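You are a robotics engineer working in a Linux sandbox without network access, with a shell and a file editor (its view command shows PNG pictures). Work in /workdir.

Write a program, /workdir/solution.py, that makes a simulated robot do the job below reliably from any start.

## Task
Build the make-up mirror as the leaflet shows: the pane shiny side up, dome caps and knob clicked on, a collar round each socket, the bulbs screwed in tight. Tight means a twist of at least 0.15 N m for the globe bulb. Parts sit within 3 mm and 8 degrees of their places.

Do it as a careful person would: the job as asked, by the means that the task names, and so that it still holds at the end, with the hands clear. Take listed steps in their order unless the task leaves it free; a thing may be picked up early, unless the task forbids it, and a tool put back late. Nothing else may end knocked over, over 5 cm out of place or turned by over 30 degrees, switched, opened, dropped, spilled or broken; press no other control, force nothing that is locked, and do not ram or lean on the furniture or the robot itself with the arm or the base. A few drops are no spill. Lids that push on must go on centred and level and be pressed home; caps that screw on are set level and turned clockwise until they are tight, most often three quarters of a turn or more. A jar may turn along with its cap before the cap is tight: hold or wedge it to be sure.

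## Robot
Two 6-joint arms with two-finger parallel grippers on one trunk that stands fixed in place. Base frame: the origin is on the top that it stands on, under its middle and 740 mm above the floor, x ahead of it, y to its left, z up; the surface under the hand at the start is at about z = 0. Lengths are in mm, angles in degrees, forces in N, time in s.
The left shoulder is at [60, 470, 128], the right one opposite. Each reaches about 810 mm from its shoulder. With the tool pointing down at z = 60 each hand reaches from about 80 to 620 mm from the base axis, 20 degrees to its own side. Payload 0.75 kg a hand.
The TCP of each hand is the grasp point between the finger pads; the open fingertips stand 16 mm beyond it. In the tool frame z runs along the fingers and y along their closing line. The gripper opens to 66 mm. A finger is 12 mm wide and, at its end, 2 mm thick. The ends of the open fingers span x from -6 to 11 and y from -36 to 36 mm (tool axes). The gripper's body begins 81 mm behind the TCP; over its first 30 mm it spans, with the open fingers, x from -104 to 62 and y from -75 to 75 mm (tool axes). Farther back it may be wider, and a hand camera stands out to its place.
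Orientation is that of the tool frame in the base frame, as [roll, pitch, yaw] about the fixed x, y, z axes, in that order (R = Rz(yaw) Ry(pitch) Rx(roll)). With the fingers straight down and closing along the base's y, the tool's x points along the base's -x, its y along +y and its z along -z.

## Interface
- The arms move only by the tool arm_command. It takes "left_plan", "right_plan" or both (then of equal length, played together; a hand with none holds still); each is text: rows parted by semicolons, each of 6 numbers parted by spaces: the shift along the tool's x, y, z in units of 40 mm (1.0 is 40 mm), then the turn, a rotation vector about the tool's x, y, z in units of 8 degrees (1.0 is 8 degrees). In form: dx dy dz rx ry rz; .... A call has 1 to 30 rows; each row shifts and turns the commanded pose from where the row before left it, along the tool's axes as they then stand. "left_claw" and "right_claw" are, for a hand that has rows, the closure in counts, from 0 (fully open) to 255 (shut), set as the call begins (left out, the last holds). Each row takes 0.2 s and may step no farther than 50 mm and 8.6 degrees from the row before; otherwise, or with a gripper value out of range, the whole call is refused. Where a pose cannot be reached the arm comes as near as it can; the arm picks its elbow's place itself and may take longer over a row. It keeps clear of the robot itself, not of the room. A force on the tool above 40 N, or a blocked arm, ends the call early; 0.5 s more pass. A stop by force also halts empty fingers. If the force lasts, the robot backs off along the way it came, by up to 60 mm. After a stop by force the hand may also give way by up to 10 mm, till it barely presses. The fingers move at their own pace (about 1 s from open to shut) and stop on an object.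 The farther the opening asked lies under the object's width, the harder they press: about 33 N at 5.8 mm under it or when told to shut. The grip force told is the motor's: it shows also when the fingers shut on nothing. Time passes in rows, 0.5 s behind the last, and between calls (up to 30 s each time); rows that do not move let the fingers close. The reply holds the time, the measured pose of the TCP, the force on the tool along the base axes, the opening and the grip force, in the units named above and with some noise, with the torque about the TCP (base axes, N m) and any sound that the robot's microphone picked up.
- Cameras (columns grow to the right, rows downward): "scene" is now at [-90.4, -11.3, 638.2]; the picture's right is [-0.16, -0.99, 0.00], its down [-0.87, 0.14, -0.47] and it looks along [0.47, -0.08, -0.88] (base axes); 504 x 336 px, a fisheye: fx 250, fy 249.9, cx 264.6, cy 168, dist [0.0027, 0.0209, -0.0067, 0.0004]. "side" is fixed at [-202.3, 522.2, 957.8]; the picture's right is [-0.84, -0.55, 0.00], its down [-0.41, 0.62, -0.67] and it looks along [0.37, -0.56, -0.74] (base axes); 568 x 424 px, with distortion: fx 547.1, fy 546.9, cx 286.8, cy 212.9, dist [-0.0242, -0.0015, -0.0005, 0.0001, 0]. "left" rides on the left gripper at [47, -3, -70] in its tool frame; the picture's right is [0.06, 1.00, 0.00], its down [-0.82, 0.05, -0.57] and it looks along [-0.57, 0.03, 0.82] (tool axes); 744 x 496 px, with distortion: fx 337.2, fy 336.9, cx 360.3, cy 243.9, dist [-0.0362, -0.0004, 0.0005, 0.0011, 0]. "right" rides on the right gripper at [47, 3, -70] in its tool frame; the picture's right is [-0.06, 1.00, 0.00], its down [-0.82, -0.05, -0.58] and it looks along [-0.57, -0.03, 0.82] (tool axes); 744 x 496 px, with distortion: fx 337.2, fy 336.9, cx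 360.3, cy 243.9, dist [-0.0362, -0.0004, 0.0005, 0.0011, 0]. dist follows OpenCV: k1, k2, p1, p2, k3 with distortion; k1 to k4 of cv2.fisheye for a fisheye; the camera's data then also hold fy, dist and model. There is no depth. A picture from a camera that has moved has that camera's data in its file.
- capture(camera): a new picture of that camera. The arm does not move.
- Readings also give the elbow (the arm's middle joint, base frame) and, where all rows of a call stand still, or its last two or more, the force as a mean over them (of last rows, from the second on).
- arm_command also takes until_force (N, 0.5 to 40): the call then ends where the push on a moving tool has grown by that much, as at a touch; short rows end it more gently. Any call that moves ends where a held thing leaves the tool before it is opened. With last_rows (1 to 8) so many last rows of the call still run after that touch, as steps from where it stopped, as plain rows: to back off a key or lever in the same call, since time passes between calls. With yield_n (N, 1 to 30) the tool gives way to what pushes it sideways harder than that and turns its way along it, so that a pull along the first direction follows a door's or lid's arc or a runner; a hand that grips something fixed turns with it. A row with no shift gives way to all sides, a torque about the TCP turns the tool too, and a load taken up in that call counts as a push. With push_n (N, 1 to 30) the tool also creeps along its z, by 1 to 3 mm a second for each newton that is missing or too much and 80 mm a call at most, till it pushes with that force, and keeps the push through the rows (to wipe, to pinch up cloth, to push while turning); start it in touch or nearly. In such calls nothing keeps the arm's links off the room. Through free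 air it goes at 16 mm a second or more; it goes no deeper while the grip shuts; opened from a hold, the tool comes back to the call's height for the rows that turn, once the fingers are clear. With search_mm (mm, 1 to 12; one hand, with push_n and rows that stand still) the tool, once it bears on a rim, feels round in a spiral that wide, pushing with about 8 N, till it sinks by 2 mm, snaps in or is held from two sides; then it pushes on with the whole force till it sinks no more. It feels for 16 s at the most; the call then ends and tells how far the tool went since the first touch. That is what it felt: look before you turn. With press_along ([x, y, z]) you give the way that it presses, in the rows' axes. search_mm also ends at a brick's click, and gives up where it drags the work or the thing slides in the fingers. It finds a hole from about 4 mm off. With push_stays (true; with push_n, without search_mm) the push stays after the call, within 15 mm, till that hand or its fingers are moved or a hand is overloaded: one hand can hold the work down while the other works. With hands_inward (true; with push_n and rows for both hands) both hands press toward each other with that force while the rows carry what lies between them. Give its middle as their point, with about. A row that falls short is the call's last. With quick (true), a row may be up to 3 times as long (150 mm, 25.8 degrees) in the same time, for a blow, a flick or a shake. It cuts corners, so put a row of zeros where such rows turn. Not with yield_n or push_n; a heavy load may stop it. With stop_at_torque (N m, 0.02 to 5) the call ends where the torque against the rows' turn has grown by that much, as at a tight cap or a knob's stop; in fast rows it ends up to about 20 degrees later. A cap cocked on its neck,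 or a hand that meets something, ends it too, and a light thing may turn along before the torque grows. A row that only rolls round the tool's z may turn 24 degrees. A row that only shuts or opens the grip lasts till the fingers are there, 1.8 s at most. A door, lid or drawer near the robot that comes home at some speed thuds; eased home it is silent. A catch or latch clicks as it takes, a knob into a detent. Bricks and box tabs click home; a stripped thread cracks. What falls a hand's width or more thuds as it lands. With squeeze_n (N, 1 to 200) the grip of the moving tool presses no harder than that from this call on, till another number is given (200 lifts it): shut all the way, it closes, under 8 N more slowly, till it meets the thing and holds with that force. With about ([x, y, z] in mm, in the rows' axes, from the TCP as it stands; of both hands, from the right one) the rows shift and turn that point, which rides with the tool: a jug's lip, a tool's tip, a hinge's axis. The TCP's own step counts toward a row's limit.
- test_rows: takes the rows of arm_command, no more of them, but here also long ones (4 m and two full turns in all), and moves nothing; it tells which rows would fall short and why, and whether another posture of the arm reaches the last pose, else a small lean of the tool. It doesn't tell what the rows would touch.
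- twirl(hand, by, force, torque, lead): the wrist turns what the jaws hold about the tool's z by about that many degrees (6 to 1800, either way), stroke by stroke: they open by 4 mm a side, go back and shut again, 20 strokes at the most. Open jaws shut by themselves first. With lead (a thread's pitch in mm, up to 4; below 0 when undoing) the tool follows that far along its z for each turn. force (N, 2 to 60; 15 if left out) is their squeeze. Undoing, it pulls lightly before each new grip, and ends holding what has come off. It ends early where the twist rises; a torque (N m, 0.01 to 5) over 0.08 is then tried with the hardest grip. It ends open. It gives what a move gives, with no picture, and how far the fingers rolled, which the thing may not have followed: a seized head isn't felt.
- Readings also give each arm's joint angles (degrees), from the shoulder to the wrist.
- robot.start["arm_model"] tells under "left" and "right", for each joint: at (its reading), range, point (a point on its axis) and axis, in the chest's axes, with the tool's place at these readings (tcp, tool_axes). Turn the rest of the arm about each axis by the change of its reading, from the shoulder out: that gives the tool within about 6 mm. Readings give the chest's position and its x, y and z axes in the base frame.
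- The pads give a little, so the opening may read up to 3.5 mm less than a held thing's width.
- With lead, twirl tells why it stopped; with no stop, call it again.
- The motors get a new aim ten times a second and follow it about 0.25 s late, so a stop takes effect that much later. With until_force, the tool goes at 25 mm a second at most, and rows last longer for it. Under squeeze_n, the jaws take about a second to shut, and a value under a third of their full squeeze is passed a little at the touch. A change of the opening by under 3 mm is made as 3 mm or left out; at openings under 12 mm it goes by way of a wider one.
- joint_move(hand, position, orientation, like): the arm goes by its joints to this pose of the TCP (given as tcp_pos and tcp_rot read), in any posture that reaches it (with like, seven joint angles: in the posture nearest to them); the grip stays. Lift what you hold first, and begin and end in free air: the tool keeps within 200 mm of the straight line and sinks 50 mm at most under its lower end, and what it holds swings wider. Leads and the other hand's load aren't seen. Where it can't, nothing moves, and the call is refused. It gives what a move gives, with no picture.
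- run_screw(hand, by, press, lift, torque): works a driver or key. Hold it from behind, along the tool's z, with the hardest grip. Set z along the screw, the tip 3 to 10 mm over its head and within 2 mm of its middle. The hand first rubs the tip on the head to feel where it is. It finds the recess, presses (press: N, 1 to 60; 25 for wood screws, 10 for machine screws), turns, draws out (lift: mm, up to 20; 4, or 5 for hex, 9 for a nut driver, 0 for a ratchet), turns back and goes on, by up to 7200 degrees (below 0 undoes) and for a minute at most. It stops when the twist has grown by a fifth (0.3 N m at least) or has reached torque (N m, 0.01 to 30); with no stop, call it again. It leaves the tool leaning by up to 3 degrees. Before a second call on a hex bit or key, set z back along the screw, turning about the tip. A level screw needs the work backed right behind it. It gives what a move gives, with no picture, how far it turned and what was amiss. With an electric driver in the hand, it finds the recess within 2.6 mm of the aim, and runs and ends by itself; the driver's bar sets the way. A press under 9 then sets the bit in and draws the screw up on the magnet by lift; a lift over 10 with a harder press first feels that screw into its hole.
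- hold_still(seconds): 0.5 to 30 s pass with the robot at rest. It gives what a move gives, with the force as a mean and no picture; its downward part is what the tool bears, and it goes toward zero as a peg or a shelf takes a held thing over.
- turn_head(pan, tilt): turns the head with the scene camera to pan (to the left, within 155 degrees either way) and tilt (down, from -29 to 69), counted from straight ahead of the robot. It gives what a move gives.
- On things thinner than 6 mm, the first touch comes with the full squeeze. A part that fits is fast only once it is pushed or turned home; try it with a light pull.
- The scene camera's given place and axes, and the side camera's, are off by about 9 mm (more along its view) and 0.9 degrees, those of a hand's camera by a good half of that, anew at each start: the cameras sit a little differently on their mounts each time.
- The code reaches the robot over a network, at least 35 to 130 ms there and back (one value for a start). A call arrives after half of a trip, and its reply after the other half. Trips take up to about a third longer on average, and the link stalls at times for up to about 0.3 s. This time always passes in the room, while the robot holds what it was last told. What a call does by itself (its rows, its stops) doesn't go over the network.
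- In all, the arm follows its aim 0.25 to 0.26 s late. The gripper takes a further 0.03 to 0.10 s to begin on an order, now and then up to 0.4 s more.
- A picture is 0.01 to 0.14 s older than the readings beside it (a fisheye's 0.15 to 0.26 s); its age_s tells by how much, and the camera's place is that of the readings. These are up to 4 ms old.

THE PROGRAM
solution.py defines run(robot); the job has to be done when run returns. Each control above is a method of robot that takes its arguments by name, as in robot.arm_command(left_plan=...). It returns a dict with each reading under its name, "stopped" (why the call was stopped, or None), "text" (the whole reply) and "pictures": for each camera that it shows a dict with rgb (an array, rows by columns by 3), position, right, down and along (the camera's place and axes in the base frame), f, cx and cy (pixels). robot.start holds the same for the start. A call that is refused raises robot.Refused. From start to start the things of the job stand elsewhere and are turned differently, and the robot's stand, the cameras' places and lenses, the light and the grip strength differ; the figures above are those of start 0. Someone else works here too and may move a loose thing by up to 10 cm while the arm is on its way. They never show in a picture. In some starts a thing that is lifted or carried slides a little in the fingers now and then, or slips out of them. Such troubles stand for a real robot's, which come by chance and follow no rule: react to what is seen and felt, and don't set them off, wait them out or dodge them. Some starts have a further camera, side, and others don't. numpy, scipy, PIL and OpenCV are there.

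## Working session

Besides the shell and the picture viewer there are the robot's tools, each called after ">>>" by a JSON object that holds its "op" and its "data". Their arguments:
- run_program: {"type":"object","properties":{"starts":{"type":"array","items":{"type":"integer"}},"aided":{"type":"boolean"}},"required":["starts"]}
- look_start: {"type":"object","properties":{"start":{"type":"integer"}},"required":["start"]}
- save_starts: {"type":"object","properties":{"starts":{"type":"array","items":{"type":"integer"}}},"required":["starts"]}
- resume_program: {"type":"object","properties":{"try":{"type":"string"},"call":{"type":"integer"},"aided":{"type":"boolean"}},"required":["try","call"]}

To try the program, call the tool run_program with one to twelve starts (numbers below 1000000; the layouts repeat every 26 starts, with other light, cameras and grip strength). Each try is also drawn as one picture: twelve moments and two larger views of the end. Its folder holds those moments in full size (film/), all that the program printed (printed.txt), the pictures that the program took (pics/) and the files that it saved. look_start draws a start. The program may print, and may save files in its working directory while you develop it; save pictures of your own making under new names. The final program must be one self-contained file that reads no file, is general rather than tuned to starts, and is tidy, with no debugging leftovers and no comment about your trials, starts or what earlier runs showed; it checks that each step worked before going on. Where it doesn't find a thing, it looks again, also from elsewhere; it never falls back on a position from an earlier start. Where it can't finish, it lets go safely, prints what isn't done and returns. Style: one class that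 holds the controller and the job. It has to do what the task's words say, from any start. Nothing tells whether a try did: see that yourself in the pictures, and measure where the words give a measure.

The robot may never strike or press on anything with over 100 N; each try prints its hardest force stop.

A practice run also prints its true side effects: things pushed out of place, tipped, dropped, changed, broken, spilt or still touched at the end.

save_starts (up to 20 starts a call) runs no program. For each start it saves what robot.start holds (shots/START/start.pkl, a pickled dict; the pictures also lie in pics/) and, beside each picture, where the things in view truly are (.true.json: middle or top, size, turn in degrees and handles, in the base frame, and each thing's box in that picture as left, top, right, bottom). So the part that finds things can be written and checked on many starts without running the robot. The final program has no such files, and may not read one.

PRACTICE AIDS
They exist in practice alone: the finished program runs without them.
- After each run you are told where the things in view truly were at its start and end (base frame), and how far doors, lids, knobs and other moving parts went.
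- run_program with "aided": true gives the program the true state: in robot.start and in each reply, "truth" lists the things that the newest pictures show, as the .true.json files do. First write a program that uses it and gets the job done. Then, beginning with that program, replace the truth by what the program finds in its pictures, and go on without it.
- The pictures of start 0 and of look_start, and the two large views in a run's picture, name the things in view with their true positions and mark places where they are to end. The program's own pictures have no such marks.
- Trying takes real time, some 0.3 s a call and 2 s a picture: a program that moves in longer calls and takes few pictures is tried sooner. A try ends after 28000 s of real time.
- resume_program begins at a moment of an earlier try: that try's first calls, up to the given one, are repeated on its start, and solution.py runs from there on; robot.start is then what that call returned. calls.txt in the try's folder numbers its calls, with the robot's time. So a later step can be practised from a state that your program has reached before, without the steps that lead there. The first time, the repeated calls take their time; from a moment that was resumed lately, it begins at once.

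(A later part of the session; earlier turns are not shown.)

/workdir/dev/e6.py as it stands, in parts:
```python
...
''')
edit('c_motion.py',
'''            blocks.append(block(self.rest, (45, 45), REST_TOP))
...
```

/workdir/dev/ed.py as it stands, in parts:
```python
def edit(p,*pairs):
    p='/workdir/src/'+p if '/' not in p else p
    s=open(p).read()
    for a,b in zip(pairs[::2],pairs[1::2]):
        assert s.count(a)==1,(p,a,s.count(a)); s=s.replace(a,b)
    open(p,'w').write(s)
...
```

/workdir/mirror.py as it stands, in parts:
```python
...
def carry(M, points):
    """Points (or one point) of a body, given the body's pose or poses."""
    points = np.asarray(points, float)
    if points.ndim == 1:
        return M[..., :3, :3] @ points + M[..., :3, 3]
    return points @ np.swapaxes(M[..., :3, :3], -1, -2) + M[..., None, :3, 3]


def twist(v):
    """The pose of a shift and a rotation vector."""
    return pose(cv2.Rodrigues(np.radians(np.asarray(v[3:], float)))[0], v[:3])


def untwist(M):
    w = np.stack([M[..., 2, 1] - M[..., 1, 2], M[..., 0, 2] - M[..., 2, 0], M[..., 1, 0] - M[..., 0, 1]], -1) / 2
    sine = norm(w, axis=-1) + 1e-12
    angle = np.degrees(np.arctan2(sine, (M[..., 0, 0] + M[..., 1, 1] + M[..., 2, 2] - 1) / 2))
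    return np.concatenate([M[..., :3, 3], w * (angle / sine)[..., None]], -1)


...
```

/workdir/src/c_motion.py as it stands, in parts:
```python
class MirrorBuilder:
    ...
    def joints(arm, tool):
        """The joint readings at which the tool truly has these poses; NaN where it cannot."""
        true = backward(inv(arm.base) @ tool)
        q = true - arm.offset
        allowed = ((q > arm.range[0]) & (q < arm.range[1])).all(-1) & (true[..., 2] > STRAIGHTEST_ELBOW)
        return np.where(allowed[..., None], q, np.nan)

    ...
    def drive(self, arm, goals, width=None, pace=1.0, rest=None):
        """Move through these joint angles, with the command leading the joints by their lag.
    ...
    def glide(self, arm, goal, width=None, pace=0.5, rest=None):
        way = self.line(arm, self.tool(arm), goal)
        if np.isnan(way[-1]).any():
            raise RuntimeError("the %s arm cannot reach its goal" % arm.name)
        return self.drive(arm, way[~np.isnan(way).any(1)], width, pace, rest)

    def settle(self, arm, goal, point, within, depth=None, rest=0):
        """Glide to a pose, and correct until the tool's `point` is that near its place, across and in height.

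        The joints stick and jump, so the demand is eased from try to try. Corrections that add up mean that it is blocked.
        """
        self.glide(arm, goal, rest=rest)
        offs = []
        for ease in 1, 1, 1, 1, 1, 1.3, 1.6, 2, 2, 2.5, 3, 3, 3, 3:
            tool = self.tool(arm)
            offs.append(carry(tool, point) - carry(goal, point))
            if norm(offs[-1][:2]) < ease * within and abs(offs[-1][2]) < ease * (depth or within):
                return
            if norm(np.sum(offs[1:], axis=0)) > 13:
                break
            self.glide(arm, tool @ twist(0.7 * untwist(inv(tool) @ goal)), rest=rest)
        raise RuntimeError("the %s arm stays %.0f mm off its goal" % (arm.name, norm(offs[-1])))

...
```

```bash
cd /workdir/dev; cat > e92.py <<'EOF'
from ed import *
edit('c_motion.py', '''        offs = []
        for ease in 1, 1, 1, 1, 1, 1.3, 1.6, 2, 2, 2.5, 3, 3, 3, 3:
            tool = self.tool(arm)
            offs.append(carry(tool, point) - carry(goal, point))
''', '''        wanted, offs = self.joints(arm, goal), []
        for ease in 1, 1, 1, 1, 1, 1.3, 1.6, 2, 2, 2.5, 3, 3, 3, 3:
            offs.append(carry(self.tool(arm), point) - carry(goal, point))
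''', '''            self.glide(arm, tool @ twist(0.7 * untwist(inv(tool) @ goal)), rest=rest)
''', '''            self.drive(arm, arm.q + 0.7 * (wanted - arm.q), pace=0.5, rest=rest)
''')
EOF
python e92.py; cd ..; python build.py full; python -c "import mirror"; cat src/d_seeing.py
```

```text
    # ---- Looking ----

    def capture(self, camera):
        picture = self.robot.capture(camera=camera)["pictures"][camera]
        if camera not in self.casts:
            self.casts[camera] = colour_cast(picture)
        return make_view(picture, self.casts[camera], camera_pose(picture))

    def look(self, arm, margin=2):
        """A view from a hand's camera at its true pose, with the fingers marked as hiding what lies behind."""
        view = self.capture(arm.name)
        view.tool = self.tool(arm)
        view.pose = view.tool @ arm.mount
        for piece in finger_pieces(arm.width):
            paint(view, view.hidden, carry(view.tool, piece), margin)
        return view

    @staticmethod
    def hiding(view, bodies, margin=2):
        """The same view, with these bodies hiding what lies behind them too."""
        masked = Record(**vars(view))
        masked.hidden = view.hidden.copy()
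        for points in bodies:
            paint(view, masked.hidden, points, margin)
        return masked

    def view_options(self, arm, point, distances, downward):
        """Free joint angles at which the camera sees a point, clear of the fingers, about this steeply."""
        aim = spin(0, 20) @ (0, 0, 1)
        options = [tool_poses(point, carry(arm.mount, aim * distance), np.arange(0, 360, 15), 75 - np.array(downward))[0]
                   for distance in distances]
        q = self.joints(arm, np.concatenate(options))
        q = q[~np.isnan(q).any(1)]
        blocks = self.obstacles() + self.arm_blocks(self.other(arm))
        return q[self.gaps(arm, q, blocks, OPEN_WIDTH, arm.held).min(1) > 30] if len(q) else q

    def look_at(self, arm, point, distance, downward=(90, 80, 70, 60, 50, 40), turn=None):
        """Look at a point as steeply as the arm can, with the wrist about as it is or turned to `turn`."""
        near = arm.q if turn is None else np.r_[arm.q[:5], turn]
        for angle in downward:
            q = self.view_options(arm, point, [distance], [angle])
            if len(q):
                cost = self.effort(near, q) + self.unease(self.tool(arm, q))
                self.travel(arm, q[cost.argmin()], OPEN_WIDTH if arm.held is None else None)
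                return self.look(arm)
        raise RuntimeError("the %s camera cannot be brought to look at %s" % (arm.name, np.round(point)))

    def find_frame(self, view):
        """Search a scene view for the frame; the standoffs, or its last pose, tell which way round it lies."""
        found, score = search_from_above(view, view.masks["pink"], BOARD_TOP, BOARD_HALF, range(-90, 90, 3))
        if score < 0.35:
            return None
        ways = [found, found @ pose(spin(2, 180))]
        if self.frame is not None:
            return max(ways, key=lambda M: M[:3, 0] @ self.frame[:3, 0])
        ways = [fit(view, lambda v, M: frame_traces(v, M, False), M, (10, 10, 0, 0, 0, 3), (4, 3, 2)).pose for M in ways]
        dots = np.vstack([ring(4, np.r_[stud, 42], 6) for stud in STUDS])
        return min(ways, key=lambda M: sample(view.masks["pink"], project(view, dots, M)[None]).mean())

    def find_large_things(self):
        """Find the frame, the leaflet, the rack and the pane with the scene camera."""
        for pan, tilt in (0, 58), (-25, 55), (25, 55), (0, 45), (0, 68):
            self.read(self.robot.turn_head(pan=pan, tilt=tilt))
            view = self.capture("scene")
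            frame = self.find_frame(view)
            if frame is not None:
                break
        else:
            raise RuntimeError("the frame is not to be seen")
        self.frame = frame
        view = self.hiding(view, map(block_points, self.frame_blocks()[:1] + self.base_blocks()), 1)
        other = 1 - 2 * view.masks["green"]
        self.leaflet = fit(view, leaflet_traces, self.find_leaflet(view, other), (15, 15, 0, 0, 0, 4), (6, 4, 3, 2, 2)).pose
        view = self.hiding(view, [carry(self.leaflet, leaflet_face([-1, 1], [0, LEAFLET_TOP]))], 1)
        rack, score = search_from_above(view, view.masks["wood"] - view.masks["green"], RACK_TOP, RACK_HALF, range(-90, 90, 5))
        self.rack = fit(view, rack_traces, rack, (15, 15, 0, 0, 0, 4), (6, 4, 3, 2, 2)).pose if score > 0.7 else None
        view = self.hiding(view, map(block_points, self.rack_blocks()), 1)
        pane, score = search_from_above(view, other, REST_TOP + PANE_THICKNESS, PANE_HALF, range(-90, 90, 4))
        self.pane = self.rest = lifted(pane, REST_TOP) if score > 0.8 else None

    @staticmethod
    def find_leaflet(view, other):
        """The pose of the leaflet's foot: a leaning sheet with the table beside it and in front of it."""
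        other = cv2.GaussianBlur(other * (view.hidden == 0), (0, 0), 1)
        heights, foot = [15, 40, 65, 90], np.linspace(-0.9, 0.9, 8)
        inside = np.vstack([leaflet_face([-0.95, 0.95], heights), leaflet_face(foot, [15])])
        outside = np.vstack([leaflet_face([-1.05, 1.05], heights), leaflet_face(foot, [-4])])
        x, y, yaw = (a.ravel() for a in np.meshgrid(np.arange(400, 680, 7), np.arange(-400, 400, 7), np.arange(-8, 9, 4)))
        poses = pose(spin(2, yaw), np.c_[x, y, 0 * x])
        score = (sample(other, project(view, inside, poses)) - sample(other, project(view, outside, poses))).mean(1)
        return poses[score.argmax()]

    def fit_frame(self, view, start, spread, reaches, bodies=()):
        """Fit the frame to a hand camera's view, leaving out what the pane, the bulbs and these bodies hide."""
        bodies = list(bodies) + [block_points(obstacle) for obstacle in self.pane_blocks()]
        bodies += [body for part in self.fitted if part.kind is BULB for body in self.bodies(view, BULB, self.seat_pose(part))]
        return fit(self.hiding(view, bodies), lambda v, M: frame_traces(v, M, not self.pane_fitted), start, spread, reaches)

    def sight_frame(self, view):
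        """Fit the frame to a view in which it may lie far from where it is expected."""
        moved = search_from_above(view, view.masks["pink"] - view.masks["green"], BOARD_TOP, BOARD_HALF,
                                  bearing(self.frame[:3, 0]) + np.arange(-45, 46, 5))[0]
        return best_fit([self.fit_frame(view, search_frame(view, start, spread), (30, 30, 30, 6, 6, 6), (12, 8, 5, 3, 2, 2))
                         for start, spread in ((self.frame, (15, 15, 15, 4, 4, 4)), (moved, (12, 12, 12, 2.5, 2.5, 2.5)))])

    def measure_frame(self, view, bodies=()):
        """The frame's pose as this view has it, if it shows enough of it. The pose that is kept follows."""
        seen = self.fit_frame(view, self.frame, (1.5, 1.5, 0.6, 0.15, 0.15, 0.4), (12, 7, 4, 2, 2), bodies)
        if seen.count > 14 and seen.share > 0.5 and (seen.count > 120 or norm((seen.pose - self.frame)[:2, 3]) < 6):
            self.place_frame(seen.pose)
            return seen.pose
        if seen.visible > 45:
            self.frame_in_doubt = True
            raise RuntimeError("the frame is not where it was")
        return self.frame

    def find_frame_again(self, arm):
        self.park(self.other(arm))
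        seen = self.sight_frame(self.look_at(arm, self.on_frame((0, 0), BOARD_TOP), 380))
        if seen.count < 80 or seen.share < 0.55:
            raise RuntimeError("the frame is not to be seen")
        self.place_frame(seen.pose)
        self.frame_in_doubt = False

    def place_frame(self, M):
        self.frame = flat(M)
        if self.pane_fitted:
            self.pane = self.frame @ shift(*PANE_SEAT, STANDOFF_TOP)

    @staticmethod
    def bodies(view, kind, M):
        return [carry(M, piece) for piece in part_pieces(view, M, kind)]

    # ---- Calibration ----

    def calibrate(self, arm):
        """Fit the arm's shoulder, joint zeros and camera mount to pictures of the frame and of its own fingertips."""
        middle = self.on_frame((0, 0), BOARD_TOP)
        options = self.view_options(arm, middle, (290, 350, 410), range(50, 100, 8))
        options = options[self.tool(arm, options)[:, 2, 3] > 170]
        chosen = [options[self.effort(arm.q, options).argmin()]]
        while len(chosen) < 12:
            apart = norm((options[:, None] - np.array(chosen)) * (3, 2.5, 2, 1, 1.2, 0.5), axis=2)
            chosen.append(options[apart.min(1).argmax()])
        first = sorted(chosen[:6], key=lambda q: q[5] * np.sign(np.mean(np.array(chosen[:6])[:, 5]) - arm.q[5]))
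        shots, brightest = [], 0
        for q in first + chosen[6:]:
            try:
                self.travel(arm, q, OPEN_WIDTH)
            except RuntimeError as trouble:
                print(trouble)
            view = self.look(arm, margin=30)
            brightest = np.maximum(brightest, view.image.mean(2))
            seen = self.sight_frame(view)
            if seen.count > 150 and seen.share > 0.75:
                shots.append((arm.q, self.frame @ inv(seen.pose) @ view.pose))
                corners = finger_corners(brightest) if len(shots) >= 6 else None
                if self.adjust(arm, shots, view, corners) and corners is not None:
                    arm.calibrated = True
                    return
        raise RuntimeError("the %s arm could not be calibrated" % arm.name)

    def adjust(self, arm, shots, view, corners):
        """Set the arm's model from (joint readings, true camera pose) pairs; true if it explains them."""
        q, cameras = (np.array(column) for column in zip(*shots))
        spread = np.array([12, 12, 3, 1, 1, 1.5] + [3] * 5 + [3, 3, 5, 0.5, 0.5, 0.5])

        def misfit(x):
            x = x * spread
            arm.base, arm.offset, arm.mount = arm.shoulder @ twist(x[:6]), np.r_[0, x[6:11]], arm.read_mount @ twist(x[11:])
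            off = untwist(inv(self.tool(arm, q)) @ cameras @ inv(arm.mount)) * (2.5, 2.5, 2.5, 14, 14, 14)
            tips = [] if corners is None else 3 * (pixels(view, carry(inv(arm.mount), FINGER_CORNERS)) - corners)
            return np.r_[off.ravel(), np.ravel(tips)]

        x = solve(misfit, np.zeros(len(spread)), 3)
        x = solve(misfit, x, 4, scale=np.where(np.arange(len(misfit(x))) < 6 * len(q), 3, np.inf))
        off = abs(misfit(x))
        explained = off[:6 * len(q)].reshape(-1, 6).max(1) < 5
        return explained.sum() >= max(6, len(q) - 2) and off[6 * len(q):].max(initial=0) < 6 and abs(x[:2]).max() < 4

    # ---- Finding the loose parts ----

    def observe(self, view, anywhere=False):
        """Bring what is known of the loose things up to date with a hand camera's view.

        Parts are looked for on the table and in the rack; with `anywhere`, missing ones also on the frame and the pane.
        """
        self.rack, self.leaflet = self.follow(view, rack_traces, self.rack), self.follow(view, leaflet_traces, self.leaflet)
        if self.pane_fitted:
            self.rest = self.follow(view, rest_traces, self.rest)
        known = [carry(self.leaflet, leaflet_face([-1, 1], [0, 80, 160, LEAFLET_TOP]))]
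        known += [body for part in self.fitted for body in self.bodies(view, part.kind, self.seat_pose(part))]
        known += map(block_points, self.base_blocks() + self.mast_blocks())
        everywhere = self.hiding(view, known)
        off_pane = self.hiding(everywhere, map(block_points, self.pane_blocks()))
        found = self.spot_bulbs(off_pane)
        bulbs = [body for bulb in found for body in self.bodies(view, BULB, bulb.pose)]
        table = self.hiding(off_pane, bulbs + [block_points(large) for large in self.frame_blocks() + self.rack_blocks()])
        found += self.spot_small_parts(table, (CAP, KNOB, COLLAR))
        for part in list(self.loose):
            middle = project(view, ring(part.kind.radius * 0.75, self.middle(part), 12))
            exposed = in_view(off_pane if part.kind is BULB else table, middle).all() and self.range_of(view, part.pose) < 450
            if exposed and sample(view.masks[part.kind.colour], middle[None]).mean() < 0.1:
                self.forget(part)
        for new in found:
            self.remember(view, new)
        if anywhere:
            border = self.hiding(everywhere, bulbs + [block_points(edge) for edge in self.frame_blocks()[1:5]], 0)
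            for kind in self.missing():
                found = self.spot_bulbs(everywhere, True) if kind is BULB else self.spot_small_parts(border, [kind])
                for new in sorted(found, key=lambda seen: -seen.whole):
                    if self.lacks(kind):
                        self.remember(view, new)

    def remember(self, view, new):
        """Keep the sighting of a part, unless a much better one of that place is known.

        A part that sits in its seat may be fast there, so it does not count as loose.
        """
        kind, middle = new.kind, self.middle(new)
        same = [part for part in self.loose if norm(self.middle(part) - middle) < kind.radius + 12]
        for old in same:
            if old.kind is kind is not BULB and old.pose[:3, 2] @ new.pose[:3, 2] < -0.7:
                again = self.fit_part(view, kind, pose(at=middle - self.middle(old)) @ old.pose, (3, 3, 1, 0, 0, 5), pose(at=middle))
                new = again if again.share > new.share - 0.08 else new
        new = self.righted(view, new, (3, 3, 1, 0, 0, 5), pose(at=middle))
        x, y, height = carry(inv(self.frame), new.pose[:3, 3])
        for seat in self.open_seats(kind) if lean_of(new.pose) < 15 and height < kind.engaged + 3 else []:
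            if norm(kind.seats[seat] - (x, y)) < kind.radius / 2:
                self.note_fitted(kind, seat, height)
                return
        new.doubt = self.range_of(view, new.pose) / new.whole ** 2
        if all(new.doubt < max(part.doubt, 400) for part in same):
            self.loose = [part for part in self.loose if all(part is not old for old in same)] + [new]

    def righted(self, view, seen, spread, pivot):
        """A cap or the knob has much the same outline end for end: take the way round that the dark bore tells."""
        kind, facing = seen.kind, unit(view.pose[:3, 3] - self.middle(seen)) @ seen.pose[:3, 2]
        if kind is COLLAR or kind is BULB or abs(facing) < 0.55 or self.range_of(view, seen.pose) > 300:
            return seen
        turned = self.fit_part(view, kind, seen.pose @ pose(spin(1, 180), (0, 0, kind.height)), spread, pivot)
        bore_first, top_first = (turned, seen) if facing > 0 else (seen, turned)
        middles = np.array([[(x, y, 0)] for x in range(-3, 4) for y in range(-3, 4)])
        inside, around = (project(view, middles + ring(radius, (0, 0, 0), 12), bore_first.pose) for radius in (2, 5.5))
        shade = (sample(view.masks["bright"], inside) / sample(view.masks["bright"], around)).max(1).min()
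        chosen = bore_first if shade < 0.87 else top_first
        return chosen if chosen.share > 0.55 and in_view(view, inside.reshape(-1, 2)).all() else seen

    def forget(self, part):
        self.loose = [other for other in self.loose if other is not part]

    @staticmethod
    def follow(view, traces_of, M):
        """A better pose of the rack, the rest or the leaflet, if the view shows it well."""
        if M is None or carry(inv(view.pose), M[:3, 3])[2] < 80:
            return M
        seen = fit(view, traces_of, M, (5, 5, 0, 0, 0, 1), (14, 9, 5, 3, 2))
        return seen.pose if seen.share > 0.8 and seen.count > (20 if norm((seen.pose - M)[:3, 3]) < 5 else 35) else M

    @staticmethod
    def middle(part):
        return centre(part.kind, part.pose)

    @staticmethod
    def range_of(view, M):
        return norm(M[:3, 3] - view.pose[:3, 3])

    def resting_points(self, view, pixel, height):
        """The points that a pixel may show, if they are this high over the table or over something on it."""
        ray, points = sight(view, pixel), []
        for level in (0, RACK_TOP, BOARD_TOP, SOCKET_TOP, STANDOFF_TOP + PANE_THICKNESS) if ray[2] < -0.45 else []:
            point = view.pose[:3, 3] + ray * (level + height - view.pose[2, 3]) / ray[2]
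            if -90 < point[0] < 780 and abs(point[1]) < 820 and level in self.ground(point):
                points.append(point)
        return points

    def spot_small_parts(self, view, kinds):
        found = []
        for kind in kinds:
            mask = ((view.masks[kind.colour] > 0.5) & (view.hidden == 0)).astype(np.uint8)
            mask = cv2.morphologyEx(mask, cv2.MORPH_OPEN, np.ones((3, 3), np.uint8))
            for outline in cv2.findContours(mask, cv2.RETR_EXTERNAL, cv2.CHAIN_APPROX_SIMPLE)[0]:
                blob, tries = cv2.moments(cv2.convexHull(outline)), []
                if blob["m00"] < 50:
                    continue
                for point in self.resting_points(view, (blob["m10"] / blob["m00"], blob["m01"] / blob["m00"]), kind.height / 2):
                    M = pose(at=point - (0, 0, kind.height / 2))
                    area = cv2.contourArea(cv2.convexHull(project(view, part_pieces(view, M, kind)[0], M).astype(np.float32)))
                    if 0.45 < blob["m00"] / area < (1.5 if point[2] < STANDOFF_TOP else 2.2):
                        tries.append(self.fit_resting(view, kind, point))
                seen = best_fit(tries)
                if seen.share > 0.7 and seen.whole > 0.5:
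                    found.append(seen)
        return found

    def fit_part(self, view, kind, start, spread, pivot=None):
        reach = np.clip(1400 / self.range_of(view, start), 3, 12)
        seen = fit(view, lambda v, M: part_traces(v, M, kind), start, spread, (reach, reach * 0.6, 3, 2), pivot)
        seen.kind = kind
        return seen

    def fit_resting(self, view, kind, middle):
        """Fit a small part whose middle would be here if it stood upright; it may have fallen on its side or top."""
        centring = shift(0, 0, -kind.height / 2)
        upright = self.fit_part(view, kind, pose(at=middle) @ centring, (6, 6, 1, 0, 0, 0))
        if upright.share > (0.72 if kind is COLLAR else 0.88):
            return upright
        raised = middle + (0, 0, kind.radius - kind.height / 2)
        ways = [pose(spin(2, yaw) @ spin(1, 90), raised) @ centring for yaw in range(0, 360, 20)]
        tries = [self.fit_part(view, kind, start, (6, 6, 1, 0, 0, 10), pose(at=raised)) for start in ways]
        if kind is CAP:
            tries.append(self.fit_part(view, kind, pose(spin(1, 180), middle) @ centring, (6, 6, 1, 0, 0, 0)))
        tipped = best_fit(tries)
        return tipped if tipped.share > max(upright.share + 0.15, 0.8) else upright

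    def spot_bulbs(self, view, anywhere=False):
        white = ((view.masks["white"] > 0.5) & (view.hidden == 0)).astype(np.uint8)
        depth = cv2.distanceTransform(np.pad(white, 1), cv2.DIST_L2, 5)[1:-1, 1:-1]
        peaks = (depth > 7) & (depth >= cv2.dilate(depth, np.ones((15, 15), np.uint8)))
        found = []
        for row, column in sorted(zip(*np.nonzero(peaks)), key=lambda peak: -depth[peak])[:40]:
            points = self.resting_points(view, (column, row), BULB.radius)
            points += [point for point in self.resting_points(view, (column, row), 45) if point[2] > 45]
            globes = []
            for point in points:
                size = BULB.radius * view.focal[0] / carry(inv(view.pose), point)[2]
                new = all(norm(point - bulb.pose[:3, 3]) > 35 for bulb in found)
                if new and 0.7 < depth[row, column] / size < 1.25 and (anywhere or max(self.ground(point)) < BOARD_TOP):
                    globes.append(fit(view, body_traces, pose(at=point), (10, 10, 10, 0, 0, 0), (size / 3 + 2, size / 6 + 2, 3, 2)))
            globe = best_fit(globes)
            if globe.share > 0.45 and globe.whole > 0.28:
                seen = self.fit_bulb(view, globe.pose[:3, 3])
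                clear = seen.share > (0.6 if globe.whole > 0.4 and globe.share > 0.5 else 0.78) and seen.whole > 0.45
                if clear and all(norm((seen.pose - bulb.pose)[:3, 3]) > 35 for bulb in found):
                    found.append(seen)
        return found

    def fit_bulb(self, view, middle):
        """Fit a bulb about a globe: it lies, leans on something, or stands in the rack or a socket."""
        bulb = np.maximum(2 * view.masks["white"] - 1, -view.masks["green"] - view.masks["pink"] - 0.2) * (view.hidden == 0)
        ray, ground, tries = unit(middle - view.pose[:3, 3]), self.ground(middle), []
        rests = [(level + BULB.radius, lean) for level in {0, ground[0]} for lean in (LYING_LEAN, 100)]
        rests += [(RACK_TOP + 42, 0)] * (RACK_TOP in ground) + [(BULB.seated + THREAD_LENGTH, 0)] * (SOCKET_TOP in ground)
        for height, lean in rests:
            point = middle + ray * (height - middle[2]) / ray[2]
            if norm(point - middle) < 0.1 * norm(middle - view.pose[:3, 3]) + 5:
                ways = [pose(spin(2, yaw) @ spin(1, lean), point) for yaw in range(0, 360 if lean else 1, 15)]
                start = max(ways, key=lambda M: overlap(view, M, BULB, bulb))
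                ways = [pose(spin(2, yaw) @ start[:3, :3], point) for yaw in (0, -5, 5)]
                start = max(ways, key=lambda M: overlap(view, M, BULB, bulb))
                tries.append(self.fit_part(view, BULB, start, (4, 4, 2, 12, 4, 0), start))
                tries[-1].count *= 0.9 if lean > 90 else 1
        return best_fit(tries)

    def lying_about(self, kind):
        return [part for part in self.loose if part.kind is kind]

    def lacks(self, kind):
        """Whether fewer parts of a kind are known than the mirror needs."""
        known = self.loose + self.fitted + [arm.held for arm in self.arms if arm.held]
        return sum(part.kind is kind for part in known) < len(kind.seats)

    def missing(self):
        return [kind for kind in KINDS if self.lacks(kind)]

    def survey(self, arm, anywhere=False, turn=None):
        """Look over this arm's half of the table, until all parts are known."""
        for x, y in (620, 330), (450, 450), (270, 520), (230, 250), (60, 200), (150, -40), (520, 60), (80, 640):
            if self.missing():
                self.glance(arm, np.array([x, y * arm.side, 0]), 400 if turn is None else 330, anywhere, turn)

    def look_closer(self, parts):
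        for part in parts:
            self.glance(self.nearest_arm(part.pose[:3, 3]), self.middle(part), 220)

    def glance(self, arm, point, distance, anywhere=False, turn=None):
        try:
            self.park(self.other(arm))
            self.observe(self.look_at(arm, point, distance, turn=turn), anywhere)
        except RuntimeError as trouble:
            print(trouble)
```

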